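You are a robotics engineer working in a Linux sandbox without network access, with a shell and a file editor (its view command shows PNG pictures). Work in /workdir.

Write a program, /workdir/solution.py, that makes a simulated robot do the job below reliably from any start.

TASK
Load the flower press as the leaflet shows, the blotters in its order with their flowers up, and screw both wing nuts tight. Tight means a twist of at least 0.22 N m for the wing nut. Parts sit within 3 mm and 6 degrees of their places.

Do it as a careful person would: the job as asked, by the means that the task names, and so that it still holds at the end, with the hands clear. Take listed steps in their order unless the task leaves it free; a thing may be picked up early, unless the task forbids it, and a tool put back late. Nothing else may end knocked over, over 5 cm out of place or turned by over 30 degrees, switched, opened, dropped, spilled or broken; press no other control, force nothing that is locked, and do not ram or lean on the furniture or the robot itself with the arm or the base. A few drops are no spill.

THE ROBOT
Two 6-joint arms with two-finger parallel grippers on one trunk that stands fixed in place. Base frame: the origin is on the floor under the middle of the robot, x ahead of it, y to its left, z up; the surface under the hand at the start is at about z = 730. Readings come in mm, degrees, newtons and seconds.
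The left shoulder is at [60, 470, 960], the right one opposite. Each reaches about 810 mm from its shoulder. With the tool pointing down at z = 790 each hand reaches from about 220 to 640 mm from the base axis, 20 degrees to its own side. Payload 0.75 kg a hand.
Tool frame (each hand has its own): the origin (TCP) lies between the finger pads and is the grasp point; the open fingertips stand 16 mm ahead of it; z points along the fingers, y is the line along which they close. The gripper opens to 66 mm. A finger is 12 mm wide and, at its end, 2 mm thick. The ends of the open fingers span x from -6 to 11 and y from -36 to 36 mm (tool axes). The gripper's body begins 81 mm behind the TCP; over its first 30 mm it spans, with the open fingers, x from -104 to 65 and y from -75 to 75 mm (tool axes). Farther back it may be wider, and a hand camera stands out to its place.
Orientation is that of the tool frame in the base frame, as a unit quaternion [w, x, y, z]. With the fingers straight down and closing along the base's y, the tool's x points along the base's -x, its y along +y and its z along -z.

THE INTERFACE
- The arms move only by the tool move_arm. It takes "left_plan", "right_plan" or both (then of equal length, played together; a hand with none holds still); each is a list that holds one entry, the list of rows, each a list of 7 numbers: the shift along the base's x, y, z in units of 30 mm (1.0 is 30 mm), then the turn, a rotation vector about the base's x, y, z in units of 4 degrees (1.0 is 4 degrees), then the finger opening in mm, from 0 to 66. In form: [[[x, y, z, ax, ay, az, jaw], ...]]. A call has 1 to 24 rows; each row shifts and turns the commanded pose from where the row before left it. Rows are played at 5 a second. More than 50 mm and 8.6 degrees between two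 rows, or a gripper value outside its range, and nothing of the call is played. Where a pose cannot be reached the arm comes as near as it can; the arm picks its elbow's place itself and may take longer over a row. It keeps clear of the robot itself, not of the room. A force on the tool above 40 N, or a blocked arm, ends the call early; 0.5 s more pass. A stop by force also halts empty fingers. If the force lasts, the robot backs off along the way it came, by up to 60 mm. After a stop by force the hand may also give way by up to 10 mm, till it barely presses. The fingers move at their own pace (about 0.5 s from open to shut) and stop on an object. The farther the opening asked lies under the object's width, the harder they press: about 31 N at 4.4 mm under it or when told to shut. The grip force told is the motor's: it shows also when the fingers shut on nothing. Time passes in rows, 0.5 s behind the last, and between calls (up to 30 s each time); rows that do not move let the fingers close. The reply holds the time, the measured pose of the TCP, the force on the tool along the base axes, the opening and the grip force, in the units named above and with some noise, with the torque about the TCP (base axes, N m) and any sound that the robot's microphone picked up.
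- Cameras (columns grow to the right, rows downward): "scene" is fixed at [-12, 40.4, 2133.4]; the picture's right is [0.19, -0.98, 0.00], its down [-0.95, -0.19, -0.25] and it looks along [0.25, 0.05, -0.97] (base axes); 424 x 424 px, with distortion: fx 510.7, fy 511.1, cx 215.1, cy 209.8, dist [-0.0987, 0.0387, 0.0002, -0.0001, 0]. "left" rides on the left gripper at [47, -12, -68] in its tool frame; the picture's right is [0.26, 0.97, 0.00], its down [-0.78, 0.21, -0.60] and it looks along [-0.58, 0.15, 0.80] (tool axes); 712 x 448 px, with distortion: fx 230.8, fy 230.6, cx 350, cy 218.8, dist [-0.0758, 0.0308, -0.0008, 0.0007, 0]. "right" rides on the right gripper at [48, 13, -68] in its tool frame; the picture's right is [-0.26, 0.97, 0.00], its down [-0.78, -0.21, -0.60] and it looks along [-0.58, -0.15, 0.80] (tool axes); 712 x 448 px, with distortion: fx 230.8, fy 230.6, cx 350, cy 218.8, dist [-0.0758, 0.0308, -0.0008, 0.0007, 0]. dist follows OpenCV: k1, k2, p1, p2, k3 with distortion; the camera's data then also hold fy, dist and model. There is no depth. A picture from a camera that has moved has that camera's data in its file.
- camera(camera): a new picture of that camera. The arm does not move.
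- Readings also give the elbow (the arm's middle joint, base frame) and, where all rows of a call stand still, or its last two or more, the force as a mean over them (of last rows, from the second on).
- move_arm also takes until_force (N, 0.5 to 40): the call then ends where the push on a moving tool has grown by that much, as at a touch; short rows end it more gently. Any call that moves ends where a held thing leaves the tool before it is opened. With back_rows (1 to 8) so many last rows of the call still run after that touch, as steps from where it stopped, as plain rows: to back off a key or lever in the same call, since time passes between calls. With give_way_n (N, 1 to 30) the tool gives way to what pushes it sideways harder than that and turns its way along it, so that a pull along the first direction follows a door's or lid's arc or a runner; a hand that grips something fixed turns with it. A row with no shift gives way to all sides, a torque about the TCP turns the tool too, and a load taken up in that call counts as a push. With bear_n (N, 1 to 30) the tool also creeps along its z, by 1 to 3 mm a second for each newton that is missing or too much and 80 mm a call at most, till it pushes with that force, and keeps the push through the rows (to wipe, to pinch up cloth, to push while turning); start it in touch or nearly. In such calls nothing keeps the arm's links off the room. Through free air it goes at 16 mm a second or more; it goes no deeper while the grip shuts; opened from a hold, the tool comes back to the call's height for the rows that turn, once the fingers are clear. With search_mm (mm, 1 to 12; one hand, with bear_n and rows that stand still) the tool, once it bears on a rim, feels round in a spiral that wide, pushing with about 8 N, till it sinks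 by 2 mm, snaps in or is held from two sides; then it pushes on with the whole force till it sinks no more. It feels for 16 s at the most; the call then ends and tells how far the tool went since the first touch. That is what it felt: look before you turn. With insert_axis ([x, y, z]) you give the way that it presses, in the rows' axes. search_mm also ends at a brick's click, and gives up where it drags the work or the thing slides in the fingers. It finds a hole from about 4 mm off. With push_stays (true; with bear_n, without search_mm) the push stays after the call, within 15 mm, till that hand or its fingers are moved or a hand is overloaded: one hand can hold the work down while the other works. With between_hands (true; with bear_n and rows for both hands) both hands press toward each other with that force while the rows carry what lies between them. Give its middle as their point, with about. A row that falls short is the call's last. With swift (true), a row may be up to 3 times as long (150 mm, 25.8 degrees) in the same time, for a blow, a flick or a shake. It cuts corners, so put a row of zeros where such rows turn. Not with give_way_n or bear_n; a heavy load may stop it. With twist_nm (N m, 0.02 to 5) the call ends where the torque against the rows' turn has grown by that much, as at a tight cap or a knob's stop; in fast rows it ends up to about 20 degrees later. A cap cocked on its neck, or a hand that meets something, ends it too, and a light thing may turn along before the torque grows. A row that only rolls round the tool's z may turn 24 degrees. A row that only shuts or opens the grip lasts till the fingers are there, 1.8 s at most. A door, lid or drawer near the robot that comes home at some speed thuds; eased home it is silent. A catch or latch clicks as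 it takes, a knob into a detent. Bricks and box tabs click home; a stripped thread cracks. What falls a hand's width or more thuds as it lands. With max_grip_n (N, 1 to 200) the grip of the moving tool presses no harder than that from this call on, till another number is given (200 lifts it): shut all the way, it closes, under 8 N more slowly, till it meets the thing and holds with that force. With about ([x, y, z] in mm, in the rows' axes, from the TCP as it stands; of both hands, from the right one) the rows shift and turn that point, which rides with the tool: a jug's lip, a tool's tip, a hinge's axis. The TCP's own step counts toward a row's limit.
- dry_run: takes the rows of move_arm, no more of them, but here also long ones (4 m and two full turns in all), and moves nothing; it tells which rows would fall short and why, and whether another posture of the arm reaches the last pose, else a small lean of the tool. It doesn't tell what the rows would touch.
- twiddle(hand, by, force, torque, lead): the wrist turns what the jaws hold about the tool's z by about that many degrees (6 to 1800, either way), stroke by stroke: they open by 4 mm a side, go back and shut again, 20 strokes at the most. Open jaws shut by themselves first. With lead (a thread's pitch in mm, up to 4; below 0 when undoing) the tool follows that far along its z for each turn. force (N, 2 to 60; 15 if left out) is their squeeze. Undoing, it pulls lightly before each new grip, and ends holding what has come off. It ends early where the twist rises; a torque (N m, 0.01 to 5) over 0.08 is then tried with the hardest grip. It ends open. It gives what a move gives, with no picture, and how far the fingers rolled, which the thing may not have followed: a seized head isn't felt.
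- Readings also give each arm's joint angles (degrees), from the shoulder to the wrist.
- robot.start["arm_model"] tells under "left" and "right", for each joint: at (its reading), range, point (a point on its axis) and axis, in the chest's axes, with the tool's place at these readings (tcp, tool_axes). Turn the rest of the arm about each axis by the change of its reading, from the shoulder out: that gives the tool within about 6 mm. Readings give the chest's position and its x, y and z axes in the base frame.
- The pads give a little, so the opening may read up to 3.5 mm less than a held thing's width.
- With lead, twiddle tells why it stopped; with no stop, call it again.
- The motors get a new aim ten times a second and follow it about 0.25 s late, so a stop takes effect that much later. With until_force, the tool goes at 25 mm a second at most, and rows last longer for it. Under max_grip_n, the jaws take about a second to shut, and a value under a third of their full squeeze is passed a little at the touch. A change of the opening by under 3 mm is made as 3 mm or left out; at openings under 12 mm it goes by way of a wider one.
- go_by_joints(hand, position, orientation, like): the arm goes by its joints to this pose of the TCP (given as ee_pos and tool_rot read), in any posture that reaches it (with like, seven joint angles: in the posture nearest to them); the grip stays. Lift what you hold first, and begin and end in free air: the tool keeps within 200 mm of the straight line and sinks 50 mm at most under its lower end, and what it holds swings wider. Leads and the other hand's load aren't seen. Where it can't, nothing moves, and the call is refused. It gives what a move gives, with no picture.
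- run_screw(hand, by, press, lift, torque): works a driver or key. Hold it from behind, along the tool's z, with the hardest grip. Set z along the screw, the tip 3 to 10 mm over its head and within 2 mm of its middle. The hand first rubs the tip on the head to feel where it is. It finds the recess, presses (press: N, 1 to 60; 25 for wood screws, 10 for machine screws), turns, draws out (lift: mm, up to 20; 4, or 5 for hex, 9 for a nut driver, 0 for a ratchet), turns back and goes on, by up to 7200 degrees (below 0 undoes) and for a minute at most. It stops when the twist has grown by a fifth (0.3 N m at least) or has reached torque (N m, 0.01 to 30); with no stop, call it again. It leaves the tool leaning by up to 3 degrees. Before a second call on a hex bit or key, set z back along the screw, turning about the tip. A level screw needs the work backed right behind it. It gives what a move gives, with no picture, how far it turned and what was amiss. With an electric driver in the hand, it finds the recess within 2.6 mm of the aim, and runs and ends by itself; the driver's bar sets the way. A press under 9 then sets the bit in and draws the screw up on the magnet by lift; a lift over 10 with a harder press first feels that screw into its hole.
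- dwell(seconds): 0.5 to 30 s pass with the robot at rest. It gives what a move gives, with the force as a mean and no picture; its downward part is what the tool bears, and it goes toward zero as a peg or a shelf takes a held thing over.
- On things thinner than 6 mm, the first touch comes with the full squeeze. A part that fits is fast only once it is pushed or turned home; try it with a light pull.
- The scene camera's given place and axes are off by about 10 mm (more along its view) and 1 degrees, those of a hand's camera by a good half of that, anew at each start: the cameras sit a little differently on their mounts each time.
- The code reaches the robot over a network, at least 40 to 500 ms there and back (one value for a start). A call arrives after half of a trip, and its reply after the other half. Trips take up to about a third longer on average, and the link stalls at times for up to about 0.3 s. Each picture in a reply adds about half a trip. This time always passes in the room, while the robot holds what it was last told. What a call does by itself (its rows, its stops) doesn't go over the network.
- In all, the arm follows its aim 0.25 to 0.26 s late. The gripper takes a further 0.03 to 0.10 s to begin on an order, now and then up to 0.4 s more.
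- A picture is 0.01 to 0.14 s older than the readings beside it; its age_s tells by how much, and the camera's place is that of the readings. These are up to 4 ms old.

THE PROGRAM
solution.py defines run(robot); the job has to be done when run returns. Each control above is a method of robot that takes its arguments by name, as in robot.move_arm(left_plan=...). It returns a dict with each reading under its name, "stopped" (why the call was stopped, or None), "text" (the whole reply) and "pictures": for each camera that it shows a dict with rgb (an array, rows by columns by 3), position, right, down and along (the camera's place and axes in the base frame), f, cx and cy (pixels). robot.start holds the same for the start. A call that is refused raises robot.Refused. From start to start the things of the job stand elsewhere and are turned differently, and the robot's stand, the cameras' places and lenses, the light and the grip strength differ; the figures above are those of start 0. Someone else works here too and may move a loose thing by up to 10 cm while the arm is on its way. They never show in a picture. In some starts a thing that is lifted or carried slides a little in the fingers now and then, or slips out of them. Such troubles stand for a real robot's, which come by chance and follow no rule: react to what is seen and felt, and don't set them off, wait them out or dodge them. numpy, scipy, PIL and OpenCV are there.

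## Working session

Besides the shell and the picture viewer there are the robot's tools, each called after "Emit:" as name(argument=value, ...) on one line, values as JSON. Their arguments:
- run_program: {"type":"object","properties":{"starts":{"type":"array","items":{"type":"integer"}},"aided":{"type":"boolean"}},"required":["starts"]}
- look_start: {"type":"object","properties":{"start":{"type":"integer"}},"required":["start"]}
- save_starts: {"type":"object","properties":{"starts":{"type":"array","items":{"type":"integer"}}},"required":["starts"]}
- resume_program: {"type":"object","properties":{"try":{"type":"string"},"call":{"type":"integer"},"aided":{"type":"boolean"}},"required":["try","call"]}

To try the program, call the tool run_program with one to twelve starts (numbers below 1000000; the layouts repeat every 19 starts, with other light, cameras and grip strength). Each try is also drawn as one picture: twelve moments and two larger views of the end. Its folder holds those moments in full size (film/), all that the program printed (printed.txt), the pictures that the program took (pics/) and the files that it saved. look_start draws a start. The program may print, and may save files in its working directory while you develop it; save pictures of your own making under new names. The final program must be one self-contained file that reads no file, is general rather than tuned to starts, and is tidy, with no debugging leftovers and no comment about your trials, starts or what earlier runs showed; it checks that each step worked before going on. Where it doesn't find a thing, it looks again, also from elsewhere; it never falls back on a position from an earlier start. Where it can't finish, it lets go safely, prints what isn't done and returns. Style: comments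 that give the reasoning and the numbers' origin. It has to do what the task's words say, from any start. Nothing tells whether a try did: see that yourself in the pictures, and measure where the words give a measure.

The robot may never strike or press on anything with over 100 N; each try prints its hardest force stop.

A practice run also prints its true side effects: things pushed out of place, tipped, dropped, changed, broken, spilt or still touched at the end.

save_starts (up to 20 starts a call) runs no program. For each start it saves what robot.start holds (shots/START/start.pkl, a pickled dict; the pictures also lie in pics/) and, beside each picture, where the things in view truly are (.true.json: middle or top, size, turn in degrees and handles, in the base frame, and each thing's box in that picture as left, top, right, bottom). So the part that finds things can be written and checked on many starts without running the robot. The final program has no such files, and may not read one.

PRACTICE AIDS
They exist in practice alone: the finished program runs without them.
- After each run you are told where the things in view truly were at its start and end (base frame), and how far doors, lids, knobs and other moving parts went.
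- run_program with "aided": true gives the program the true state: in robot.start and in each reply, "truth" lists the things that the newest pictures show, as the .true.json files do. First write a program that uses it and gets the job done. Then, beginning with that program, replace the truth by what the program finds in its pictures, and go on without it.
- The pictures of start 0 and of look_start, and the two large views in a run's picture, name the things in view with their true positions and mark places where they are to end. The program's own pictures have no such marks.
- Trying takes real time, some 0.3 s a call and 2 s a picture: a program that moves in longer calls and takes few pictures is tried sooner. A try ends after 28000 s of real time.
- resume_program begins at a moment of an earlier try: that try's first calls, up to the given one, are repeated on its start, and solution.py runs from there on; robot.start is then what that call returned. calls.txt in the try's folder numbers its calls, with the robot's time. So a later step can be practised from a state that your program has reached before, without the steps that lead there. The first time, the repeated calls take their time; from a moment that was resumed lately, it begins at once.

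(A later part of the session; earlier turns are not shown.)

```bash
cd /workdir && cat src/40_arm.py src/45_room.py
```

```text
# ---------------------------------------------------------------- moving an arm

OPEN = 66.0
MAX_STRETCH = 588.0  # of 606 mm from shoulder to wrist; a straighter elbow is too soft and too jumpy
SPARE = np.array([6, 1.5, 6, 6, 6, 6])  # degrees kept from the joints' ends; the shoulder's limits a far, low reach
GIVE = 0.25  # degrees by which the shoulder and the elbow yield to a newton metre
SCATTER = np.array([0.07, 0.13, 0.2, 0.12, 0.16, 0.12])  # degrees by which each joint's landing varies


class Trouble(Exception):
    """A step didn't go as planned."""


class Friction:
    """How far each joint trails its aim: by its sag, and by its play in the direction it last moved.

    Both differ from arm to arm, so a small Kalman filter for each joint learns them on the way.
    """

    def __init__(self, chain):
        self.chain = chain
        self.state = np.tile([0.0, 1.0], (6, 1))  # sag in degrees, play as a multiple of the usual
        self.cov = np.tile(np.diag([0.6, 0.3]) ** 2, (6, 1, 1))

    def usual_play(self, q):
        """Degrees; the shoulder's friction grows with its load."""
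        wrist = apply(self.chain.forward(q)[0], self.chain.wrist_in_tool) - self.chain.shoulder
        return np.array([0.15, 0.0019 * norm(wrist[:2]), 0.3, 0.17, 0.22, 0.22])

    def lag(self, q, travel):
        """The lag after this much travel one way. An idle joint's aim stays amid its play, where it sticks."""
        return self.state[:, 0] + self.state[:, 1] * self.usual_play(q) * np.clip(travel / (0.5 * SCATTER), -1, 1)

    def learn(self, before, q, aim, travel):
        """Take in where a move ended; travel is how far each joint was to go since it last reversed."""
        play, distance = self.usual_play(q), norm((q - before)[:5])
        for j in range(6):
            self.cov[j, 0, 0] += 0.06 ** 2 + min(0.03 * distance, 0.4) ** 2  # sag changes with the posture
            slack = aim[j] - q[j] - self.state[j, 0]
            way = travel[j] if abs(travel[j]) > 0.5 else q[j] - before[j]
            if abs(way) < 0.06:  # it stuck, which is news only if it was pulled beyond its play
                if abs(slack) < self.state[j, 1] * play[j]:
                    continue
                way = slack
            row = np.array([1, np.sign(way) * play[j]])
            surprise = aim[j] - q[j] - row @ self.state[j]
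            self.cov[j, 0, 0] += max(0, abs(surprise) - 2.5 * SCATTER[j]) ** 2
            gain = self.cov[j] @ row / (row @ self.cov[j] @ row + SCATTER[j] ** 2)
            self.state[j] += gain * surprise
            self.state[j, 1] = np.clip(self.state[j, 1], 0.4, 1.8)
            self.cov[j] -= np.outer(gain, row @ self.cov[j])


class Arm:
    """One arm, moved in the mat's frame; its aim leads each joint by what friction will hold back."""

    def __init__(self, robot, hand, base):
        start = robot.start
        self.robot, self.hand = robot, hand
        self.side = 1 if hand == "left" else -1
        self.chain = Chain(start, hand)
        self.nominal_mount = inv(self.chain.tool) @ View(start["pictures"][hand]).T
        self.mount_samples = []
        self.calibration = Calibration(self.chain, base, self.nominal_mount, MOUNT_DOUBT)
        self.calibrated = False
        self.base = base  # the calibration's, corrected to agree with the newest picture
        self.command = pose(DOWN, start[f"{hand}_ee_pos"])
        self.friction = Friction(self.chain)
        self.jaw, self.squeeze = OPEN, None
        self.held = None
        self.adrift = True  # whether the robot's commanded pose may differ from self.command
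        self.read(start)

    # ---- where it is

    def read(self, reply):
        """Joint angles come in tenths of a degree; the tool's position tells them more finely."""
        q = np.array(reply[f"{self.hand}_joint angles"], float)[self.chain.used]
        T, jacobian = self.chain.forward(q)
        J = jacobian[:3]
        self.q = q + J.T @ np.linalg.solve(J @ J.T + 4 * np.eye(3), reply[f"{self.hand}_ee_pos"] - T[:3, 3])
        self.opening = float(reply[f"{self.hand}_opening"])
        self.reply = reply

    def tool_at(self, q):
        return self.base @ self.chain.forward(q + self.calibration.offsets)[0]

    @property
    def tool(self):
        return self.tool_at(self.q)

    @property
    def jacobian(self):
        return both_axes(self.base) @ self.chain.forward(self.q + self.calibration.offsets)[1]

    @property
    def shoulder(self):
        return apply(self.base, self.chain.shoulder)

    def joints_for(self, T):
        return self.chain.inverse(inv(self.base) @ T) - self.calibration.offsets

    def wound(self, T=None):
        """How far the last joint is wound back from its middle, now or in a pose; screwing in unwinds it."""
        return self.chain.spin * (self.q if T is None else self.joints_for(T))[5]

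    def stretch(self, T):
        return self.chain.stretch(inv(self.base) @ T)

    def reaches(self, T, stretch=MAX_STRETCH):
        """Whether a pose lies well within the arm's range, with the wrist bent clear of its singularity."""
        q = self.joints_for(T)
        low, high = self.chain.limits.T
        return bool(self.stretch(T) < stretch and q[4] > 15 and (q > low + SPARE).all() and (q < high - SPARE).all())

    def clears(self, *poses):
        """Whether the robot, which keeps clear of its own body, would let the tool go through these poses."""
        ends = [self.joints_for(T) for T in poses]
        rows, last = [], self.command
        for q in [*np.linspace(self.q, ends[0], 13)[1:], *ends[1:]]:
            target = self.chain.forward(q)[0]
            step, last = gap(target, last), target
            rows.append([*map(float, step[:3] / 30), *map(float, step[3:] / 4), self.jaw])
        return "short" not in self.robot.dry_run(**{f"{self.hand}_plan": [rows]})["text"]

    # ---- moving

    def send(self, rows, **options):
        """Play rows. Returns why they ended early, or None."""
        for k in range(0, len(rows), 24):
            plan = [[float(value) for value in row] for row in rows[k:k + 24]]
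            reply = self.robot.move_arm(**{f"{self.hand}_plan": [plan]}, **options)
            self.read(reply)
            self.jaw = plan[-1][6]
            why = reply["stopped"] or ("out of reach" if "out of reach" in reply["text"] else None)
            if why:  # the robot then starts afresh from where the arm is
                self.command, self.adrift = self.chain.forward(self.q)[0], True
                return why
        return None

    def restate(self):
        """Tell the robot the commanded pose outright: rows are relative, and a stop shifts their origin."""
        like = np.zeros(7)
        like[self.chain.used] = self.q
        self.read(self.robot.go_by_joints(hand=self.hand, position=self.command[:3, 3].tolist(),
                                          orientation=to_quaternion(self.command[:3, :3]), like=like.tolist()))
        self.adrift = False

    def rows_to(self, aim, jaw):
        """Rows that take the command to these joint angles; one may go 50 mm and 8.6 degrees."""
        target = self.chain.forward(aim)[0]
        step, self.command = gap(target, self.command), target
        pieces = int(max(norm(step[:3]) / 48, norm(step[3:]) / 8.4)) + 1
        return [[*(step[:3] / 30 / pieces), *(step[3:] / 4 / pieces), self.jaw if jaw is None else jaw]] * pieces

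    def follow(self, path, jaw=None, free=True):
        """Take the joints along a path, a row for each point; free tells that nothing will hold them up."""
        before = last = self.q
        rows, travel = [], np.zeros(6)
        for q in path:
            travel = np.where(travel * (q - last) >= 0, travel, 0) + q - last
            aim, last = q + self.friction.lag(q, travel), q
            rows += self.rows_to(aim, jaw)
        why = self.send(rows)
        if why:
            raise Trouble(f"the {self.hand} arm was stopped: {why}")
        if free and not self.adrift:
            self.friction.learn(before, self.q, aim, travel)

    def eased(self, q, end, speed):
        """The shares of the way from q to end that rows reach, easing in and out, at up to speed mm a row."""
        stages = [self.tool_at(q + share * (end - q)) for share in np.linspace(0, 1, 5)]
        steps = [gap(a, b) for a, b in zip(stages, stages[1:])]
        count = int(1.5 * sum(max(norm(step[:3]) / speed, norm(step[3:]) / 8) for step in steps)) + 2
        s = np.arange(1, count + 1) / count
        return s * s * (3 - 2 * s)

    def line(self, q, goal, speed=40):
        """A path that takes the TCP straight to a pose. Turning as the joints would keeps the wrist in its range."""
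        here, end = self.tool_at(q)[:3, 3], self.joints_for(goal)
        return [self.joints_for(pose(self.tool_at(q + k * (end - q))[:3, :3], here + k * (goal[:3, 3] - here)))
                for k in self.eased(q, end, speed)]

    def swing(self, q, end, bow):
        """A path that turns the joints evenly, and so never leaves the reach; midway it bows up and in by bow mm."""
        middle = self.tool_at((q + end) / 2)
        inward = unit((self.shoulder - middle[:3, 3]) * [1, 1, 0])
        aside = self.joints_for(shifted(middle, bow * (EZ + 0.6 * inward))) - (q + end) / 2
        return [q + k * (end - q) + 4 * k * (1 - k) * aside for k in self.eased(q, end, 45)]

    def move(self, *goals, speed=40, jaw=None, free=True):
        """Move straight to each pose in turn."""
        path = [self.q]
        for goal in goals:
            path += self.line(path[-1], goal, speed)
        self.follow(path[1:], jaw, free)

    def settle(self, goal, tolerance, at=None, tries=8, free=True, dipping=False):
        """Correct from the readings till the tool is within a tolerance (mm and degrees, six values).

        The tolerance holds at the point at, which rides with the tool. Every move lands about
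        0.5 mm off at random, so a fine tolerance takes a few tries. With dipping, an error
        along the arc of dip() counts as one of height alone. Returns the miss in tolerances.
        """
        scale = lever(np.zeros(3) if at is None else at - goal[:3, 3])
        if dipping:
            arc = scale @ self.jacobian[:, 1]
            scale = scale - np.outer(arc * [1, 1, 0, 1, 1, 1] / arc[2], scale[2])
        scale = scale / np.array(tolerance)[:, None]
        for attempt in range(tries + 1):
            error = scale @ gap(goal, self.tool)
            if norm(error) < 1 or attempt == tries:
                return norm(error)
            jacobian = scale @ self.jacobian
            turn = np.linalg.solve(jacobian.T @ jacobian + np.eye(6), jacobian.T @ error)
            self.follow([self.q + k * turn for k in ((0.5, 0.85, 1) if norm(turn) > 0.8 else (1,))], free=free)

    def lowered(self, q, depth):
        """These joint angles with the shoulder turned so that the tool is so much lower."""
        return q - np.eye(6)[1] * depth / self.chain.forward(q + self.calibration.offsets)[1][2, 1]

    def above(self, T, height):
        """The pose from which dip(height) leads to T."""
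        return self.tool_at(self.lowered(self.joints_for(T), -height))

    def dip(self, depth):
        """Lower the tool by the shoulder alone: friction holds the other joints, so the aim stays true."""
        count = int(abs(depth) / 2) + 2
        self.follow([self.lowered(self.q, depth * (k + 1) / count) for k in range(count)], free=False)

    def bear(self, push):
        """Press straight down with about so many newtons. With none, each joint's aim lies amid its play."""
        down = -self.jacobian[2] * [0, 1, 1, 0, 0, 0]
        aim = self.q + self.friction.lag(self.q, down * (push > 0)) + GIVE * push * np.degrees(down) / 1000
        self.send(self.rows_to((aim + self.chain.inverse(self.command)) / 2, None) + self.rows_to(aim, None))

    def roll(self, angle, pace, **options):
        """Turn about the tool's own axis, at up to pace degrees a row. Returns why it ended early, or None."""
        count = int(abs(angle) / pace) + 1
        axis, self.command = self.command[:3, 2], self.command @ pose(rot(EZ * angle))
        return self.send([[0, 0, 0, *(axis * angle / count / 4), self.jaw]] * count, **options)

    def grip(self, jaw, squeeze=None):
        """Open or shut the fingers, pressing with no more than squeeze newtons."""
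        options = {} if squeeze in (None, self.squeeze) else {"max_grip_n": squeeze}
        self.squeeze = squeeze or self.squeeze
        self.send([[0, 0, 0, 0, 0, 0, jaw]], **options)

    # ---- looking

    def snapshot(self):
        return self.robot.camera(camera=self.hand)["pictures"][self.hand]

    def still_snapshot(self):
        """A picture at rest. It also tells the mount that the robot reckons with: that links a
        picture's pose to joint angles, which the camera's reply doesn't give."""
        self.send([[0, 0, 0, 0, 0, 0, self.jaw]] * 3)
        picture = self.snapshot()
        self.mount_samples.append(inv(self.chain.forward(self.q)[0]) @ View(picture).T)
        mean = np.mean(self.mount_samples, 0)
        self.nominal_mount = pose(nearest_rotation(mean[:3, :3]), mean[:3, 3])
        return picture

    def locate(self, picture, doubt=UNMODELLED):
        """A picture as a view, locked on the mat if its grid shows; also its joint angles, and what it tells."""
        view, calibration = View(picture), self.calibration
        q = self.chain.inverse(view.T @ inv(self.nominal_mount))
        view.T, jacobian = calibration.camera(q)
        view.cov = jacobian @ calibration.cov @ jacobian.T + doubt
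        tool = view.T @ inv(calibration.mount)
        for side in (-1, 1):
            view.add_screen(apply(tool, finger_outline(side, self.opening, 80)))
        if self.held:
            self.held.T = tool @ self.held.in_hand
            view.add_screen(self.held.corners(), self.held)
        return view, q, lock_on_mat(view)

    def look(self, picture=None):
        """A new view; it also corrects the arm's idea of itself."""
        view, q, information = self.locate(picture or self.snapshot())
        view.locked = information is not None
        if view.locked:
            self.calibration.add([(q, view.T, information)])
        self.base = view.T @ inv(self.chain.forward(q + self.calibration.offsets)[0] @ self.calibration.mount)
        if picture is None:
            self.q = q
        if self.held:
            self.held.T = self.tool @ self.held.in_hand
        return view

    def calibrate(self, pictures):
        """Start the calibration from pictures of the mat taken with open, empty fingers.

        The guess for the base may be 70 mm off, and a lock reaches some 40; so guesses round it are tried too.
        """
        base, mount = self.base, measure_mount(pictures, self.opening, self.nominal_mount)
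        for shift in [np.zeros(3), *(45 * ring(8))]:
            self.calibration = Calibration(self.chain, shifted(base, shift), *mount)
            if sum(self.look(picture).locked for picture in pictures) >= len(pictures) / 2:
                break
        else:
            self.base, self.calibration = base, Calibration(self.chain, base, *mount)
            raise Trouble(f"the {self.hand} camera doesn't find the mat")
        # The first locks had little to go by: do each again, loosely tied to what all of them gave.
        again = [found for found in (self.locate(picture, spread(1.5, 0.5)) for picture in pictures)
                 if found[2] is not None]
        self.calibration.sightings = []
        self.calibration.add([(q, view.T, information) for view, q, information in again])
        self.base, self.calibrated = self.calibration.base, True
        return [view for view, _, _ in again]

    def viewpoint(self, target, distance, yaw=0.0):
        """A pose with the target in the clear upper part of the picture, as upright as the reach allows."""
        away = unit((target - self.shoulder) * [1, 1, 0])
        sight = rot(EY * -12) @ EZ  # in the tool's frame; the fingertips hide what lies beyond 30 degrees
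        for lean in range(0, 61, 3):
            R = rot(np.cross(away, EZ) * lean) @ rot(EZ * yaw) @ DOWN
            T = pose(R, target - R @ (self.calibration.mount[:3, 3] + distance * sight))
            if self.reaches(T, MAX_STRETCH - 15):
                return T
        return None


# ---------------------------------------------------------------- room for the hand

# The gripper behind its fingers, in the tool's frame, as the other hand's camera shows it.
HAND_BODY = [box((-24, 24), (-77, 77), (-102, -75)),  # the fingers' rail
             box((20, 66), (-28, 28), (-97, -70)),  # the camera
             box((-118, -20), (-25, 25), (-142, -95)),  # the block opposite it
             box((-42, 42), (-42, 42), (-225, -100))]  # the wrist
HAND_FACES = unit(np.array([EX, EY, EZ, [-1, 0, 0.37], [1, 0, 0.28], [0, 1, 0.45], [0, -1, 0.45]]))
PLATFORM = box((-300, 178), (-700, 700), (600, 835))  # what dry_run keeps the hand out of, in the base frame
SAFE_Z = 100.0  # hand and load pass over the bolts, the nuts on them and the robot's platform at this height
PAD_X = sum(TIP_X) / 2  # the middle of a fingertip


def hand_solids(opening):
    """Two fingers, then the rest of the gripper, as corners of convex solids."""
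    sections = (((-2, 8), 2, 16), ((-21, 22), 25, -35), ((-31, 29), 31, -56), ((-24, 24), 31, -78))
    return [np.vstack([box(x, side * (opening / 2 + np.array([0, thick])), [z]) for x, thick, z in sections])
            for side in (-1, 1)] + HAND_BODY


def clearance(T, opening, obstacles):
    """A lower bound for the gap between the gripper and some boxes, or the low things all over the mat."""
    solids = [apply(T, solid) for solid in hand_solids(opening)]
    faces = HAND_FACES @ T[:3, :3].T
    axes = unit(np.vstack([faces, np.eye(3), np.cross(faces[:, None], np.eye(3)).reshape(-1, 3)]))
    others = np.array(obstacles) @ axes.T
    gaps = [np.maximum(own.min(0) - others.max(1), others.min(1) - own.max(0)).max(1).min()
            for own in (solid @ axes.T for solid in solids)]
    return min(*gaps, *(solid[:, 2].min() - LOW_THINGS for solid in solids[2:]))


def before_leaflet(T, opening):
    """Whether the gripper stays in front of the leaflet, which may lean back from just behind the mat."""
    points = apply(T, np.vstack(hand_solids(opening)))
    return (points[:, 0] < MAT_HALF[0] + 13 + 0.5 * points[:, 2]).all()


def lowest(T, load=None):
    """The height of the lowest point of the gripper and of a part that it holds."""
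    return apply(T, np.vstack(hand_solids(OPEN) + ([apply(load.in_hand, load.extent())] if load else [])))[:, 2].min()


def aloft(T, load=None):
    """The pose above T from which the hand can travel."""
    return shifted(T, max(0, SAFE_Z - lowest(T, load)) * EZ)


def has_room(arm, T, opening, obstacles):
    """Whether an arm can come down to a pose. The robot judges its platform by the readings, not the true pose."""
    return (clearance(T, opening, obstacles) > 3 and before_leaflet(T, opening)
            and arm.reaches(T) and arm.reaches(aloft(T), MAX_STRETCH + 10)
            and clearance(arm.chain.forward(arm.joints_for(T))[0], opening, [PLATFORM]) > 3)


def grasp(point, camera_side, depth, lean=0, tilt=0):
    """The tool's pose with a point between its pads, depth mm behind the fingertips.

    The hand has its camera on the given side, leans towards that side by lean and across it by tilt.
    """
    x = unit(camera_side * [1, 1, 0])
    R = np.c_[x, np.cross(-EZ, x), -EZ] @ rot(EX * tilt) @ rot(EY * -lean)
    return pose(R, point - R @ [PAD_X, 0, TIP_Z - depth])


def tips_over(T, opening, floor):
    """T raised, if need be, till the fingertips are just clear of a floor."""
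    tips = box(TIP_X, (-opening / 2, opening / 2), [TIP_Z + 1])
    return shifted(T, max(0, floor + 0.3 - apply(T, tips)[:, 2].min()) * EZ)
```

```bash
cd /workdir && cat src/50_parts.py src/52_overview.py src/55_leaflet.py
```

```text
# ---------------------------------------------------------------- the parts
# Their sizes were measured in the hand cameras' pictures.

SHEET_HALF = np.array([26.0, 90.0])
THICKNESS = {"card": 4.0, "white blotter": 3.4, "pink blotter": 3.4, "blue blotter": 3.4, "top board": 12.0}
ENDS = (1, -1)  # of the press: left and right
BOLT_Y = 76.0  # bolts and holes lie this far from the middle; 6 mm bolts in 8 mm holes
BOLT_TOP = 70.0
BASE_HALF = np.array([39.8, 104.7])
BASE_TOP = 17.5
BASE_SIDES = (4.0, 15.4)  # it stands on feet, and its top edges are rounded
NUT_MIDDLE = np.array([0, 0, 9.0])


def own_axes(T, cov):
    """A covariance given along a body's own axes, in the mat's."""
    return both_axes(T) @ cov @ both_axes(T).T


def covers(T, half, points):
    """Which points lie over a rectangle with this pose."""
    return (abs(apply(inv(T), points)[..., :2]) < half).all(-1)


def at_rim(place):
    return abs((abs(place[:2]) - MAT_HALF).max()) < 22


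class Press(Body):
    """The base with its bolts and what is stacked on it. Origin on the mat under its middle, y along it."""

    def __init__(self, T):
        super().__init__(T)
        self.top = BASE_TOP

    def edges(self, eye):
        return box_outline("solid", BASE_HALF, *BASE_SIDES, eye, 4)

    def see(self, views, reaches=(10, 5, 2)):
        refit(views, self, reaches, spread([3, 3, 0.05], [0.03, 0.03, 2]))

    def stack(self):
        return apply(self.T, box_corners(SHEET_HALF, 0, self.top))

    def bolt(self, end, height=BOLT_TOP):
        return apply(self.T, [0, end * BOLT_Y, height])

    def bolts(self, nuts=()):
        """As obstacles, with wing nuts at some of the ends."""
        boxes = {True: box_corners((18, 18), 0, BOLT_TOP + 15), False: box_corners((5, 5), 0, BOLT_TOP)}
        return [apply(self.T, boxes[end in nuts] + end * BOLT_Y * EY) for end in ENDS]

    def solids(self, nuts=()):
        return [apply(self.T, box_corners(BASE_HALF, 0, BASE_TOP)), self.stack(), *self.bolts(nuts)]


class Part(Body):
    """Something to put on the bolts. It is made of convex solids, and its holes are given by their lower ends."""

    kind = solids = holes = None
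    in_hand = None  # its pose in the frame of the tool that holds it
    origin = grip = None  # its pose before it was taken, and how it was taken
    threaded = False  # whether it has gone over the bolts

    def extent(self):
        points = np.vstack(self.solids)
        return box(*np.transpose([points.min(0), points.max(0)]))

    def corners(self):
        return apply(self.T, self.extent())

    def height_over_bolts(self):
        return apply(self.T, self.holes)[:, 2].max() - BOLT_TOP


class Sheet(Part):
    """A card, a blotter or the top board. Origin in the middle of its underside, y along it."""

    holes = np.array([[0, -BOLT_Y, 0], [0, BOLT_Y, 0]])

    def __init__(self, kind, T):
        super().__init__(T)
        self.kind, self.thick = kind, THICKNESS[kind]
        self.solids = [box_corners(SHEET_HALF, 0, self.thick)]

    def edges(self, eye):
        on_green = self.in_hand is None and self.place[2] < BASE_TOP
        return box_outline("solid" if on_green else "any", SHEET_HALF, 0, self.thick, eye, 4)

    def see(self, views):
        refit(views, self, (10, 5, 3, 2), own_axes(self.T, spread([4, 4, 3], [0.5, 0.7, 3])))


class Washer(Part):
    """Origin in the middle of its underside; y along the bar that it lies on."""

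    kind = "washer"
    RADIUS, THICK = 11.0, 3.0
    solids = [cylinder(RADIUS, 0, THICK)]
    holes = np.zeros((1, 3))

    def edges(self, eye):
        return silhouette("steel", self.solids, eye, 1.5)

    def see(self, views):
        refit(views, self, (10, 6, 3, 2), spread([4, 4, 0.3], 0.5))


class Nut(Part):
    """Origin in the middle of the hub's foot, z along the thread towards the wings, y from wing to wing."""

    kind = "wing nut"
    WING = [(5.6, 1.3), (10.7, 3.0), (17.6, 12.2), (17.1, 17.8), (15.6, 19.4), (13.0, 19.8), (10.9, 18.9), (5.7, 8.7)]
    holes = np.zeros((1, 3))

    def __init__(self, T):
        super().__init__(T)
        wings = [[[face, side * y, z] for y, z in self.WING for face in (-1.8, 1.8)] for side in (-1, 1)]
        self.solids = [cylinder(7, 0, 8.7), *np.array(wings)]
        self.seated = False  # on its washer
        self.free_twists = [0.05]  # N m, as read while it turned freely; the first is what friction usually shows

    @property
    def stands(self):
        return self.T[2, 2] > 0.97

    def edges(self, eye):
        return silhouette("brass", self.solids, eye, 1.5)

    def see(self, views):
        """Fit it as resting on the mat or the table: a picture tells distance poorly, but the floor does."""
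        turn = [1, 1, 8] if self.stands else [8, 6 if at_rim(self.place) else 1, 8]
        for reaches in ((6, 4), (3,), (2,)):
            corners, sight = apply(self.T, np.vstack(self.solids)), self.place - views[-1].eye
            self.T = shifted(self.T, -(corners[:, 2] - floor_at(corners, -2)).min() * sight / sight[2])
            refit(views, self, reaches, spread([4, 4, 0.2], 0) + own_axes(self.T, spread(0, turn)))


def nut_attitude(yaw, pitch, roll):
    """A nut with its wings towards yaw and raised by pitch: 0 on its side, 90 standing."""
    return rot(EZ * yaw) @ rot(EY * -pitch) @ rot(EX * roll) @ np.array([[0.0, 0, 1], [0, -1, 0], [1, 0, 0]])


def brass_patch(view, place):
    """The pixels of the patch of brass nearest a place, or None."""
    scale = view.focal[0] / norm(place - view.eye)  # pixels a millimetre
    mask = cv2.morphologyEx(np.uint8(is_brass(view.smooth) | is_glint(view.smooth)), cv2.MORPH_OPEN, np.ones((3, 3)))
    _, labels, stats, centres = cv2.connectedComponentsWithStats(cv2.dilate(mask, np.ones((5, 5))))
    areas = stats[:, cv2.CC_STAT_AREA] / scale ** 2
    distances = np.linalg.norm(centres - view.project(place), axis=1) / scale
    distances[(areas < 100) | (areas > 1200)] = np.inf
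    return np.argwhere((labels == distances.argmin()) & (mask > 0))[:, ::-1] if distances.min() < 25 else None


def recognise_nut(views, place):
    """The nut near a place, however it lies, from close views; None if there is none.

    On a flat top it stands, or lies rolled by up to 16 degrees, when a wing is down; against the mat's
    edge it may lean any way. Attitudes are ranked by how their outline covers the brass, and the best fitted.
    """
    patches = [(view, pixels) for view in views for pixels in [brass_patch(view, place)] if pixels is not None]
    if not patches:
        return None
    middle = np.mean([view.ground(pixels.mean(0), place[2]) for view, pixels in patches], 0)

    def overlap(nut):
        total = 0
        for view, pixels in patches:
            drawn = np.zeros((200, 200), np.uint8)
            for solid in nut.solids:
                outline = view.project(apply(nut.T, solid)) - pixels.mean(0) + 100
                cv2.fillConvexPoly(drawn, cv2.convexHull(np.int32(outline.round())), 1)
            moments = cv2.moments(drawn)
            centre = np.array([moments["m10"], moments["m01"]]) / max(moments["m00"], 1)
            columns, rows = np.clip(np.round(pixels - pixels.mean(0) + centre), 0, 199).astype(int).T
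            shared = drawn[rows, columns].sum()
            total += shared / (len(pixels) + moments["m00"] - shared)
        return total

    pitches = (-20, 0, 20, 40) if at_rim(middle) else (0,)
    leans = [(pitch, roll) for pitch in pitches for roll in (-16, 0, 16)] + [(90, 0)]
    nuts = [Nut(pose(R, middle - R @ NUT_MIDDLE)) for pitch, roll in leans
            for R in (nut_attitude(yaw, pitch, roll) for yaw in range(0, 180 if pitch == 90 else 360, 15))]
    nuts = sorted(nuts, key=overlap, reverse=True)[:4 + len(pitches)]
    for nut in nuts:
        nut.see(views)
    nut = max(nuts, key=lambda nut: nut.seen)
    return nut if nut.share > 0.5 else None


def sheet_kind(colour_at):
    """Which sheet shows at a place, if any; colour_at gives the colours at points of the sheet's frame."""
    along = np.arange(-44, 45, 2.0)[:, None] * EY
    margins = np.array([colour_at(along + x * EX) for x in (-22, 22)])  # bare of flowers and print
    middle = np.array([colour_at(along + x * EX) for x in range(-14, 15, 2)])
    red, green, blue = colour = np.median(margins, (0, 1))
    # Flowers and print are darker than both margins in some channel; a shadow falls on a margin too.
    printed = (middle < 0.8 * margins.min(0)).any((0, 2)).mean()
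    sheet_kind.dbg=(printed,colour) #DEV
    if greenness(colour) > 0.12:
        return None
    if blue < 0.7 * red and blue < 0.83 * green:  # wood and card are alike, but the top board bears a sprig
        return "top board" if printed > 0.4 else "card"
    if printed < 0.3:  # a blotter with its flowers down
        return None
    return "blue blotter" if blue > 1.1 * red else "pink blotter" if red > 1.09 * green else "white blotter"


# ---------------------------------------------------------------- finding the parts

class Overview:
    """The mat and its surroundings from above at a millimetre a pixel, each spot from the view that shows it best."""

    HALF = MAT_HALF + [70, 60]

    def __init__(self, views):
        self.views = views
        self.points = level_grid(self.HALF, 1, LOW_THINGS)
        coarse = self.points[::4, ::4]
        quality = [np.full(coarse.shape[:2], 1e-9)]
        for view in views:
            sight = view.eye - coarse
            free = cv2.erode(np.uint8(view.shows(coarse)), np.ones((3, 3)))
            quality.append(free * sight[..., 2] / np.linalg.norm(sight, axis=-1) ** 3)
        source = np.argmax(quality, 0).repeat(4, 0).repeat(4, 1)[:len(self.points), :self.points.shape[1]]
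        self.rgb = np.zeros(self.points.shape, np.float32)
        for number, view in enumerate(views, 1):
            self.rgb[source == number] = view.sample(view.project(self.points[source == number]))
        on_mat = (abs(self.points[..., :2]) < MAT_HALF - 7).all(-1)
        self.things = (greenness(self.rgb) < 0.12) & (self.rgb.max(-1) > 45) & on_mat
        # Taken: not seen to be bare mat. Flecks of paint don't count.
        self.taken = cv2.morphologyEx(np.uint8((greenness(self.rgb) < 0.12) & on_mat), cv2.MORPH_OPEN, np.ones((6, 6)))
        self.elbow_room = cv2.distanceTransform(np.uint8(on_mat & (self.taken == 0)), cv2.DIST_L2, 5)

    def at(self, image, points):
        index = np.clip(np.round(points[..., :2] + self.HALF), 0, 2 * self.HALF).astype(int)
        return image[index[..., 0], index[..., 1]]

    def patches(self, mask, thinnest):
        """The patches of a mask without their thin parts, each as its points."""
        filled = np.uint8(mask)
        for contour in cv2.findContours(filled, cv2.RETR_LIST, cv2.CHAIN_APPROX_SIMPLE)[0]:
            if cv2.contourArea(contour) < 300:  # bolt holes and print
                cv2.fillPoly(filled, [contour], 1)
        kernel = cv2.getStructuringElement(cv2.MORPH_ELLIPSE, (thinnest, thinnest))
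        count, labels = cv2.connectedComponents(cv2.morphologyEx(filled, cv2.MORPH_OPEN, kernel))
        return [self.points[labels == label] for label in range(1, count)]

    def press(self, known):
        """The best fit at its known place or at a patch as large as the base; a stack makes its patch larger."""
        guesses = [Press(moved(T, np.r_[shift, 0, 0, 0])) for T, size in map(rectangle, self.patches(self.things, 61))
                   if (size > 2 * BASE_HALF - 15).all() for shift in (np.zeros(3), *(12 * ring(6)))]
        guesses += [Press(known.T)] if known else []
        for press in guesses:
            press.see(self.views, (10, 8, 4, 2))
        return max((press for press in guesses if press.share > 0.4), key=lambda press: press.seen, default=None)

    def sheets(self, clear):
        found = []
        for T, size in map(rectangle, self.patches(self.things & clear, 37)):
            kind = sheet_kind(lambda points: self.at(self.rgb, apply(T, points)))
            if kind and (abs(size - 2 * SHEET_HALF - 5) < [12, 16]).all():  # a thick one's sides add to it
                sheet = Sheet(kind, shifted(T, LOW_THINGS * EZ))
                views = [view for view in self.views if view.shows(sheet.place)]
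                refit(views, sheet, (8, 6, 4, 2), own_axes(T, spread([4, 4, 6], [3, 3, 3])))
                found.append(sheet)
        return found

    def washers(self, clear):
        found = []
        steel = (greenness(self.rgb) < 0.12) & (blueness(self.rgb) > 0.75)
        for T, size in map(rectangle, self.patches(steel & clear, 13)):
            if (abs(size - 2 * Washer.RADIUS) < 7).all():
                # Its bar sticks out at both sides.
                rim = self.at(self.things, T[:3, 3] + 14 * ring(36)[:, None] + ring(36)[:, None] * [[0], [1], [2]])
                yaw = heading(rim.sum(1) @ ring(36)[np.arange(36) * 2 % 36]) / 2 - 90 if rim.any() else 0
                options = [Washer(pose(rot(EZ * yaw), [*T[:2, 3], z])) for z in (BAR_TOP, floor_at(T[:3, 3]))]
                for washer in options:
                    washer.see(self.views)
                found.append(max(options, key=lambda washer: washer.seen))
        return [washer for washer in found if washer.share > 0.4]

    def brass(self, clear):
        """Places that may hold a nut, the likeliest first."""
        weight = np.clip(0.55 - blueness(self.rgb), 0, 0.2) * (self.rgb[..., 0] > self.rgb[..., 1])
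        weight = (weight + 0.08 * is_glint(self.rgb)) * (self.rgb.max(-1) > 25) * clear
        # A nut stands out from what is round it; grain and sunlight on the table reach farther.
        weight = cv2.GaussianBlur(weight, (0, 0), 6) - 1.5 * cv2.GaussianBlur(weight, (0, 0), 18)
        peaks = (weight == cv2.dilate(weight, np.ones((37, 37)))) & (weight > 0.008)
        places = self.points[peaks][np.argsort(-weight[peaks])][:5]
        note('   brass',-np.sort(-weight[peaks])[:5]*100) #DEV
        return [np.r_[place[:2], floor_at(place) + 7] for place in places]


def rectangle(points):
    """The rectangle round some points: its pose on the mat, y along the long side, and (width, length)."""
    middle, size, angle = cv2.minAreaRect(np.float32(points[:, :2]))
    return pose(rot(EZ * wrap(angle + 90 * (size[0] > size[1]), 180)), [*middle, 0]), np.sort(size)


# ---------------------------------------------------------------- the leaflet
# It leans back behind the mat. Its first two rows hold five panels each, and every panel draws the next
# part floating over the stack: base, card, blotter, card, blotter, card, blotter, card, top board, washers.

LEAFLET_MIDDLE = np.array([320.0, -20.0, 170.0])  # roughly; the search below reaches 250 mm to either side
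LEAFLET_LEAN = 27.0
PANEL = np.array([81.0, 86.0])  # mm; places in a panel count rightward and downward from its corner
BLOTTER_PANELS = (3, 5, 7)
LEAFLET_STEP = 2.0  # mm a pixel


def panel_mask(numbers, middle, size):
    """An ellipse, slanted as the drawings are, in each of these panels."""
    mask = np.zeros(tuple((PANEL * [5, 2] / LEAFLET_STEP).astype(int)[::-1]), np.uint8)
    for number in numbers:
        corner = PANEL * [(number - 1) % 5, (number - 1) // 5]
        cv2.ellipse(mask, (tuple((corner + middle) / LEAFLET_STEP), tuple(np.divide(size, LEAFLET_STEP)), 14), 1, -1)
    return mask > 0


def read_leaflet(view):
    """The blotters' colours in the leaflet's order, or None if this view doesn't tell them clearly."""
    paper = cv2.blur(cv2.dilate(view.smooth, np.ones((31, 31))), (31, 31))
    tint = view.smooth / (paper + 1)  # 1 on bare paper, in any light
    drawings = panel_mask(range(1, 11), (42, 53), (62, 24))
    blank = ~panel_mask(range(1, 11), (42, 53), (84, 50)) & ~panel_mask(range(1, 11), (70, 9), (40, 30))
    pattern = np.float32(drawings / drawings.sum() - blank / blank.sum())
    right, down = np.meshgrid(np.arange(-450, 450, LEAFLET_STEP), np.arange(-130, 130, LEAFLET_STEP))
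    best = (-1.0,)
    for depth in range(-75, 76, 25):
        for yaw in range(-20, 21, 5):
            T = pose(rot(EZ * yaw) @ rot(EY * LEAFLET_LEAN), LEAFLET_MIDDLE + depth * EX)
            points = apply(T, np.stack([0 * right, -right, -down], -1))
            pixels = view.project(points)
            colours = view.sample(pixels, tint)
            colours[~view.inside(pixels) | is_dark(view.sample(pixels, paper))] = np.nan
            ink = np.clip(np.nan_to_num(1 - colours.min(-1)), 0, 0.5)
            _, score, _, (column, row) = cv2.minMaxLoc(cv2.matchTemplate(ink, pattern, cv2.TM_CCORR))
            if score > best[0]:
                best = score, colours[row:row + pattern.shape[0], column:column + pattern.shape[1]]
    red, green, blue = np.transpose([best[1][panel_mask([number], (45, 43), (46, 11))].mean(0)
                                     for number in BLOTTER_PANELS])
    pinkness, blueish = red - 2 * green + blue, blue - red
    view.dbg=(best[0],pinkness,blueish,best[1]) #DEV
    pink_at, blue_at = pinkness.argmax(), blueish.argmax()
    pink_lead, blue_lead = (np.diff(np.sort(values))[-1] for values in (pinkness, blueish))
    if best[0] > 0.2 and pink_at != blue_at and pink_lead > 0.1 and blue_lead > 0.06:
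        return [{pink_at: "pink", blue_at: "blue"}.get(k, "white") + " blotter" for k in range(3)]
    return None


def reading_pose(arm, eye):
    """The tool's pose with its camera level at eye and facing the leaflet, upside down: the fingers are above."""
    along = unit((LEAFLET_MIDDLE - eye) * [1, 1, 0])
    return pose(np.c_[np.cross(EZ, along), EZ, along], eye) @ inv(arm.calibration.mount)
```

```bash
cd /workdir && cat src/60_bench.py src/70_stack.py
```

```text
# ---------------------------------------------------------------- getting about, looking round, taking hold

ATTEMPTS = 4


class Bench:
    """The two arms, and what is known of the things before them."""

    def __init__(self, robot):
        self.robot = robot
        mat = find_mat(View(robot.start["pictures"]["scene"]))
        if mat is None:
            raise Trouble("the mat isn't in sight")
        self.arms = [Arm(robot, hand, inv(mat)) for hand in HANDS]
        self.press = self.overview = None
        self.press_home = None  # the press's pose before it was slid
        self.loose = []  # the sheets and washers that still lie about
        self.nut_places = []
        self.layers, self.washers, self.nuts = [], {}, {}  # what is on the bolts, the last two by the press's end

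    # ---- getting about

    def travel(self, arm, goal, jaw=None):
        """Go up, over everything on the mat, and straight down to a pose in free air."""
        start, end = aloft(arm.tool, arm.held), aloft(goal, arm.held)
        path = arm.line(arm.q, start) if start[2, 3] > arm.tool[2, 3] + 3 else [arm.q]
        if arm.adrift:
            arm.follow(path)
            arm.restate()
            path = [arm.q]
        for bow in range(0, 121, 30):
            over = arm.swing(path[-1], arm.joints_for(end), bow)
            if all(lowest(T, arm.held) > SAFE_Z - 12 and before_leaflet(T, OPEN) for T in map(arm.tool_at, over[::2])):
                break
        down = arm.line(over[-1], goal) if end[2, 3] > goal[2, 3] else []
        arm.follow(path[1:] + over + down, jaw)

    def park(self, arm):
        """Up and out to its own end of the mat, clear of the other arm."""
        goal = pose(rot(EZ * -90 * arm.side) @ DOWN, [-40, arm.side * 420, 210])
        if norm(goal[:3, 3] - arm.tool[:3, 3]) > 40:
            self.travel(arm, goal)

    def work_with(self, arm):
        for other in self.arms:
            if other is not arm:
                self.park(other)

    # ---- looking round

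    def survey_poses(self, arm, attempt):
        """Viewpoints over this arm's half of the mat; each attempt has its own, as glare and shade may hide a thing."""
        aside = min(attempt, 1) * 35 * rot(EZ * 120 * attempt) @ EY
        spots = ((-110, 200, 330, 0), (80, 200, 300, 0), (0, 280, 260, -90), (-110, 50, 270, -90))
        poses = [arm.viewpoint(aside + [x, y * arm.side, 0], distance, yaw * arm.side) for x, y, distance, yaw in spots]
        return [T for T in poses if T is not None]

    def survey(self, attempt):
        """Look over the whole mat. The first time, the same pictures calibrate the arms."""
        views = []
        for arm in sorted(self.arms, key=lambda arm: arm.side * arm.tool[1, 3]):  # the one nearer the middle first
            self.work_with(arm)
            pictures = []
            for T in self.survey_poses(arm, attempt):
                self.travel(arm, T, OPEN)
                pictures.append(arm.still_snapshot())
            if arm.calibrated:
                views += [arm.look(picture) for picture in pictures]
                continue
            views += arm.calibrate(pictures + [self.robot.start["pictures"][arm.hand]])
            for other in self.arms:
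                if not other.calibrated:
                    other.base = arm.base
        self.take_stock(views)

    def take_stock(self, views):
        press = Overview(views).press(self.press)
        if press is None:
            raise Trouble("the press isn't in sight")
        press.top = self.press.top if self.press else BASE_TOP
        self.press = press
        for view in views:
            for corners in [press.stack()] + (press.bolts(self.nuts) if self.nuts else []):
                view.add_screen(corners, press)
        overview = self.overview = Overview(views)
        clear = ~covers(press.T, BASE_HALF + 3, overview.points)
        sheets = overview.sheets(clear)
        for sheet in sheets:
            clear &= ~covers(sheet.T, SHEET_HALF + 4, overview.points)
        self.loose = sheets + overview.washers(clear)
        self.nut_places = overview.brass(clear)
        note("stock", press.place[:2], [(p.kind[:2], *p.place.round().astype(int).tolist()) for p in self.loose], np.round(self.nut_places).tolist()) #DEV
        keep("survey", views, press, *self.loose) #DEV

    def look(self, arm):
        view = arm.look()
        if self.press.top > BASE_TOP:
            view.add_screen(self.press.stack())
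        return view

    def see_press(self, view):
        self.press.see([view])
        note("  press", self.press.place[:2], "%.1f" % heading(self.press.T[:3, 0]), self.press.seen, self.press.expected, view.locked) #DEV
        if self.press.seen < 15 or self.press.share < 0.5:
            raise Trouble("the press isn't where it was")

    def see_part(self, arm, part):
        view = self.look(arm)
        part.see([view])
        note("  part", part.place, part.T[2, :2], part.seen, part.expected, view.locked) #DEV
        keep("part", [view], part) #DEV
        if part.share < 0.5:
            raise Trouble(f"the {part.kind} isn't where it was")

    def see_held(self, arm):
        """Measure how the held part sits. Between the pads it can slide and pivot, at times a good way."""
        view = self.look(arm)
        part, tool, fits = arm.held, arm.tool, []
        to_part = lever(part.place - tool[:3, 3]) @ both_axes(tool)
        for scale, reaches in ((1, (4, 3, 2)), (2, (14, 8, 4, 2)), (4, (30, 20, 14, 8, 4, 2))):
            part.T = tool @ part.in_hand
            refit([view], part, reaches, scale ** 2 * to_part @ spread([3, 0.6, 2], [1, 3, 0.7]) @ to_part.T)
            fits.append((part.share - 0.03 * scale, part.T))
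            if part.share > 0.85:
                break
        share, part.T = max(fits, key=lambda found: found[0])
        note("  held", gap(inv(tool) @ part.T, part.in_hand), "%.2f" % share, len(fits), part.expected, view.locked) #DEV
        keep("held", [view], part) #DEV
        if share < 0.35:
            raise Trouble(f"the {part.kind} isn't in the fingers as it was")
        part.in_hand = inv(tool) @ part.T
        return view

    def obstacles(self, but=None):
        nuts = [place + box_corners((18, 18), -7, 13) for place in self.nut_places[:2 - len(self.nuts)]
                if but is None or norm((place - but.place)[:2]) > 20]
        return self.press.solids(self.nuts) + [part.corners() for part in self.loose if part is not but] + nuts

    # ---- taking hold and letting go

    def pick(self, arm, part, grip):
        """Take a part, looking at it again and again on the way down, and lift it."""
        self.work_with(arm)
        self.travel(arm, aloft(grip.on(part)), grip.opening)
        arm.restate()
        for height in (22, 0):
            self.see_part(arm, part)
            goal = shifted(grip.on(part), height * EZ)
            arm.move(goal, speed=25 if height else 12, free=height > 0)
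            arm.settle(goal, (1.5, 1.2, 2.5 if height else 1.0, 1.2, 1.2, 1.5), free=height > 0)
        self.see_part(arm, part)
        note("  at grip", gap(inv(part.T) @ arm.tool, inv(part.T) @ grip.on(part))) #DEV
        arm.grip(0, grip.squeeze)
        note("  opening", arm.opening) #DEV
        if not grip.width - 4 < arm.opening < grip.width + 3:
            arm.grip(grip.opening)
            raise Trouble(f"the fingers missed the {part.kind}")
        # The fingers have drawn it into their middle.
        arm.held, part.origin, part.grip = part, part.T, grip
        part.in_hand = inv(arm.tool) @ part.T
        part.in_hand[1, 3] -= (inv(arm.tool) @ grip.on(part))[1, 3]
        arm.move(shifted(arm.tool, 12 * EZ), aloft(arm.tool, part), speed=25, free=False)
        self.see_held(arm)

    def release(self, arm):
        """Open, back off along the fingers and rise."""
        arm.grip(arm.held.grip.opening)
        part, arm.held = arm.held, None
        part.in_hand = None
        back = shifted(arm.tool, 6 * EZ - 20 * arm.tool[:3, 2])
        arm.move(back, speed=12, free=False)
        arm.move(aloft(arm.tool))

    def set_down(self, arm, place):
        """Put the held part down in a pose, pressing it on lightly so that it doesn't fall."""
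        part = arm.held
        self.travel(arm, shifted(place @ inv(part.in_hand), 15 * EZ))
        self.see_held(arm)
        goal = tips_over(place @ inv(part.in_hand), arm.opening, floor_at(place[:3, 3]))
        arm.settle(arm.above(goal, 4), (2, 2, 1.5, 2, 2, 4))
        arm.dip(arm.tool[2, 3] - goal[2, 3] + 1.5)
        keep("down", [self.look(arm)], part) #DEV
        self.release(arm)

    def thread(self, arm, seat, tolerance, push_on):
        """Bring the held part's holes over the bolts; seat(height) is its pose there.

        There is a millimetre of play, and moves land half a millimetre off. So the hand hovers,
        corrects, and dips; if the part then sits on the bolts' ends, it rises and tries again, a little
        to either side along the fingers' width, which the camera tells least well.
        """
        part = arm.held

        def hover(nudge):
            goal = seat(BOLT_TOP - 0.7) @ inv(part.in_hand)
            goal = shifted(goal, nudge * unit(goal[:3, 0] * [1, 1, 0]))
            return arm.settle(arm.above(goal, 5), tolerance, seat(BOLT_TOP)[:3, 3], 12, dipping=True)

        for nudge in (0, 0, 0.8, -0.8, 0, 1.6, -1.6, 0):
            hover(nudge)
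            self.see_held(arm)
            miss = hover(nudge)
            part.T = arm.tool @ part.in_hand
            note("  hover %.1f" % miss, (apply(part.T, part.holes) - apply(seat(BOLT_TOP), part.holes)).ravel()) #DEV
            for _ in range(2):
                arm.dip(part.height_over_bolts() + 3)
                self.see_held(arm)
                note("  down", (apply(part.T, part.holes) - apply(seat(BOLT_TOP), part.holes)).ravel()) #DEV
                if part.height_over_bolts() < 1:
                    break
            if part.height_over_bolts() < -1:
                push_on()
                self.see_held(arm)
                note("  pushed", (apply(part.T, part.holes) - apply(seat(BOLT_TOP), part.holes)).ravel()) #DEV
                if part.height_over_bolts() < -4:
                    part.threaded = True
                    return
            arm.dip(min(part.height_over_bolts(), 0) - 5)
            self.see_held(arm)
        raise Trouble(f"the {part.kind} doesn't go over the bolts")

    def free_hands(self):
        """Put back what a hand still holds, unless it is on the bolts already, and rise."""
        for arm in self.arms:
            if arm.held:
                arm.grip(arm.jaw)
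                if arm.opening > 3 and not arm.held.threaded:
                    try:
                        self.set_down(arm, arm.held.origin)
                    except Trouble as trouble:
                        print(f"Putting a part back: {trouble}.")
            if arm.held:
                self.release(arm)
            elif arm.jaw < 10:
                arm.grip(50)
            self.travel(arm, aloft(arm.tool))

    def persist(self, step, *details):
        """Try a step till it works; after a mishap, free the hands and look at everything afresh."""
        for attempt in range(ATTEMPTS):
            try:
                if attempt or self.press is None:
                    self.free_hands()
                    self.survey(attempt)
                return step(self, *details)
            except Trouble as trouble:
                note("TROUBLE", trouble) #DEV
                if attempt == ATTEMPTS - 1:
                    raise


class Grip:
    """A way to take a part: the tool's pose in its frame, how wide to open, what to expect, and how hard to press."""

    def __init__(self, T, opening, width, squeeze=31):
        self.T, self.opening, self.width, self.squeeze = T, opening, width, squeeze

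    def on(self, part):
        return tips_over(part.T @ self.T, self.opening, floor_at(part.place, 5))


# ---------------------------------------------------------------- stacking the sheets and the washers

def read_order(bench):
    """The blotters' order, from the leaflet."""
    left, right = bench.arms
    for arm, eye in ((left, (-20, 110, 280)), (right, (-20, -60, 280)), (left, (20, 20, 250)), (right, (20, -150, 250))):
        T = reading_pose(arm, np.array(eye, float))
        if arm.reaches(T):
            bench.work_with(arm)
            bench.travel(arm, T)
            view = arm.look()
            order = read_leaflet(view)
            note("leaflet", arm.hand, order, view.dbg[:3]) #DEV
            if order:
                return order
    raise Trouble("the leaflet can't be read")


def sheet_seat(press, sheet):
    """The sheet's pose on the bolts at any height, lying the way round that it does."""
    flip = 0 if sheet.T[:3, 1] @ press.T[:3, 1] > 0 else 180
    return lambda height: press.T @ pose(rot(EZ * flip), height * EZ)


def plan_sheet(bench, sheet):
    """The arm and the grip that reach both the sheet and the press.

    The grip is across the sheet near one end, from where the camera sees both holes. For a far press it lies
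    nearer the end and the hand leans back; close to the robot's platform the hand tilts away from that.
    """
    seat, obstacles, options = sheet_seat(bench.press, sheet), bench.obstacles(but=sheet), []
    squeeze = 31 if sheet.kind == "top board" else 15  # card mustn't buckle
    for arm in bench.arms:
        end = np.sign(sheet.T[:3, 1] @ (arm.shoulder - bench.press.place))
        for offset, lean, tilt in product((55, 66, 78), range(0, 43, 3), (0, 3, -3, 6, -6, 9, -9)):
            depth = min(sheet.thick / 2 + 3.5, 7) + 0.2 * abs(tilt)
            T = grasp(np.array([0, end * offset, sheet.thick / 2]), end * EY, depth, lean, tilt)
            cost = lean + 0.3 * offset + 4 * abs(tilt) + 0.05 * norm(sheet.place - arm.shoulder)
            options.append((cost, arm, Grip(T, OPEN, 2 * SHEET_HALF[0], squeeze)))
    for _, arm, grip in sorted(options, key=lambda option: option[0]):
        T = grip.on(sheet)
        if (has_room(arm, T, OPEN, obstacles) and arm.reaches(T, MAX_STRETCH - 5)
                and has_room(arm, seat(bench.press.top) @ grip.T, OPEN, bench.press.bolts())
                and arm.reaches(seat(BOLT_TOP) @ grip.T, MAX_STRETCH - 5)):
            return arm, grip
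    raise Trouble(f"the {sheet.kind} is out of reach")


def carry_to_bolts(bench, arm, seat):
    """Stop short of the press to see where it is, since the load will hide it, and go on to just over the bolts."""
    part = arm.held
    aside = -(85 if isinstance(part, Sheet) else 45) * bench.press.T[:3, 0]
    bench.travel(arm, aloft(shifted(seat(BOLT_TOP) @ inv(part.in_hand), aside), part))
    bench.see_press(bench.see_held(arm))
    arm.move(*(seat(BOLT_TOP + height) @ inv(part.in_hand) for height in (20, 7)), speed=25)
    bench.see_held(arm)


def slide_on(bench, arm, seat, tolerance):
    """Thread the held sheet or washer on, take it down to the stack and let go."""
    part, press = arm.held, bench.press
    carry_to_bolts(bench, arm, seat)
    bench.thread(arm, seat, tolerance, lambda: arm.move(seat(BOLT_TOP - 9) @ inv(part.in_hand), speed=6, free=False))
    # The fingertips stand out below the part; they pass beside the stack, but would land on the base.
    floor = BASE_TOP if isinstance(part, Sheet) else press.top
    arm.move(tips_over(seat(press.top + 1) @ inv(part.in_hand), arm.opening, floor + 0.7), speed=8, free=False)
    bench.see_held(arm)
    note("  bottom", part.place[2] - press.top) #DEV
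    bench.release(arm)


def take_loose(bench, kind, goal, plan):
    """Pick up the loose part of a kind that is nearest its goal and within reach."""
    trouble = Trouble(f"no {kind} is in sight")
    for part in sorted((part for part in bench.loose if part.kind == kind), key=lambda part: norm(part.place - goal)):
        try:
            arm, grip = plan(part)
        except Trouble as why:
            trouble = why
            continue
        note("take", kind, arm.hand, part.place, grip.T[:3, 3], grip.T[:3, 2]) #DEV
        bench.pick(arm, part, grip)
        bench.loose.remove(part)
        return arm, part
    raise trouble


def load_sheet(bench, kind, level):
    """Put a sheet of this kind on the stack, as its layer number level."""
    press = bench.press
    if len(bench.layers) == level:
        arm, sheet = take_loose(bench, kind, press.place, lambda part: plan_sheet(bench, part))
        try:
            slide_on(bench, arm, sheet_seat(press, sheet), (0.6, 0.6, 2, 0.7, 1, 0.4))
        finally:
            if sheet.threaded:
                bench.layers.append(sheet)
                press.top += sheet.thick
        view = bench.look(arm)
        top = sheet_seat(press, sheet)(press.top)
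        note("  on top", sheet_kind(lambda points: view.sample(view.project(apply(top, points)))), sheet_kind.dbg) #DEV
        keep("top", [view], press) #DEV


def plan_washer(bench, washer, end):
    """The arm, the grip across the washer's bar, and the washer's turn on the bolt."""
    press, obstacles, options = bench.press, bench.obstacles(but=washer), []
    turns = (0, 180) if washer.place[2] > BAR_TOP / 2 else range(0, 360, 30)
    for arm, turn, lean, tilt in product(bench.arms, turns, range(0, 41, 4), (0, 4, -4, 8, -8)):
        T = grasp(Washer.THICK / 2 * EZ, rot(EZ * turn) @ EY, 4, lean, tilt)
        inward = arm.shoulder - washer.place
        cost = lean + 3 * abs(tilt) + 0.2 * norm(inward) + 0.1 * angle_between(washer.T[:3, :3] @ T[:3, 0], inward)
        options.append((cost + 0.2 * norm(arm.shoulder - press.bolt(end)), arm, Grip(T, 36, 2 * Washer.RADIUS)))
    for _, arm, grip in sorted(options, key=lambda option: option[0]):
        turn = heading(arm.shoulder - press.bolt(end)) - heading(grip.T[:3, 0])  # the camera towards the shoulder
        T = pose(rot(EZ * turn), press.bolt(end)) @ grip.T
        if (has_room(arm, grip.on(washer), grip.opening, obstacles)
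                and has_room(arm, T, grip.opening, [press.stack()]) and arm.reaches(T, MAX_STRETCH - 5)):
            washer.turn = turn
            return arm, grip
    raise Trouble("the washer is out of reach")


def load_washer(bench, end):
    press = bench.press
    if end not in bench.washers:
        arm, washer = take_loose(bench, "washer", press.bolt(end), lambda part: plan_washer(bench, part, end))
        try:
            slide_on(bench, arm, lambda height: pose(rot(EZ * washer.turn), press.bolt(end, height)), (0.45, 0.45, 3, 2, 2, 3))
        finally:
            if washer.threaded:
                bench.washers[end] = washer
        view = arm.look()
        washer.T = pose(np.eye(3), press.bolt(end, press.top))
        washer.see([view])
        note("  washer", washer.place - press.bolt(end, press.top), washer.seen, washer.expected) #DEV
        keep("washer", [view], washer) #DEV
```

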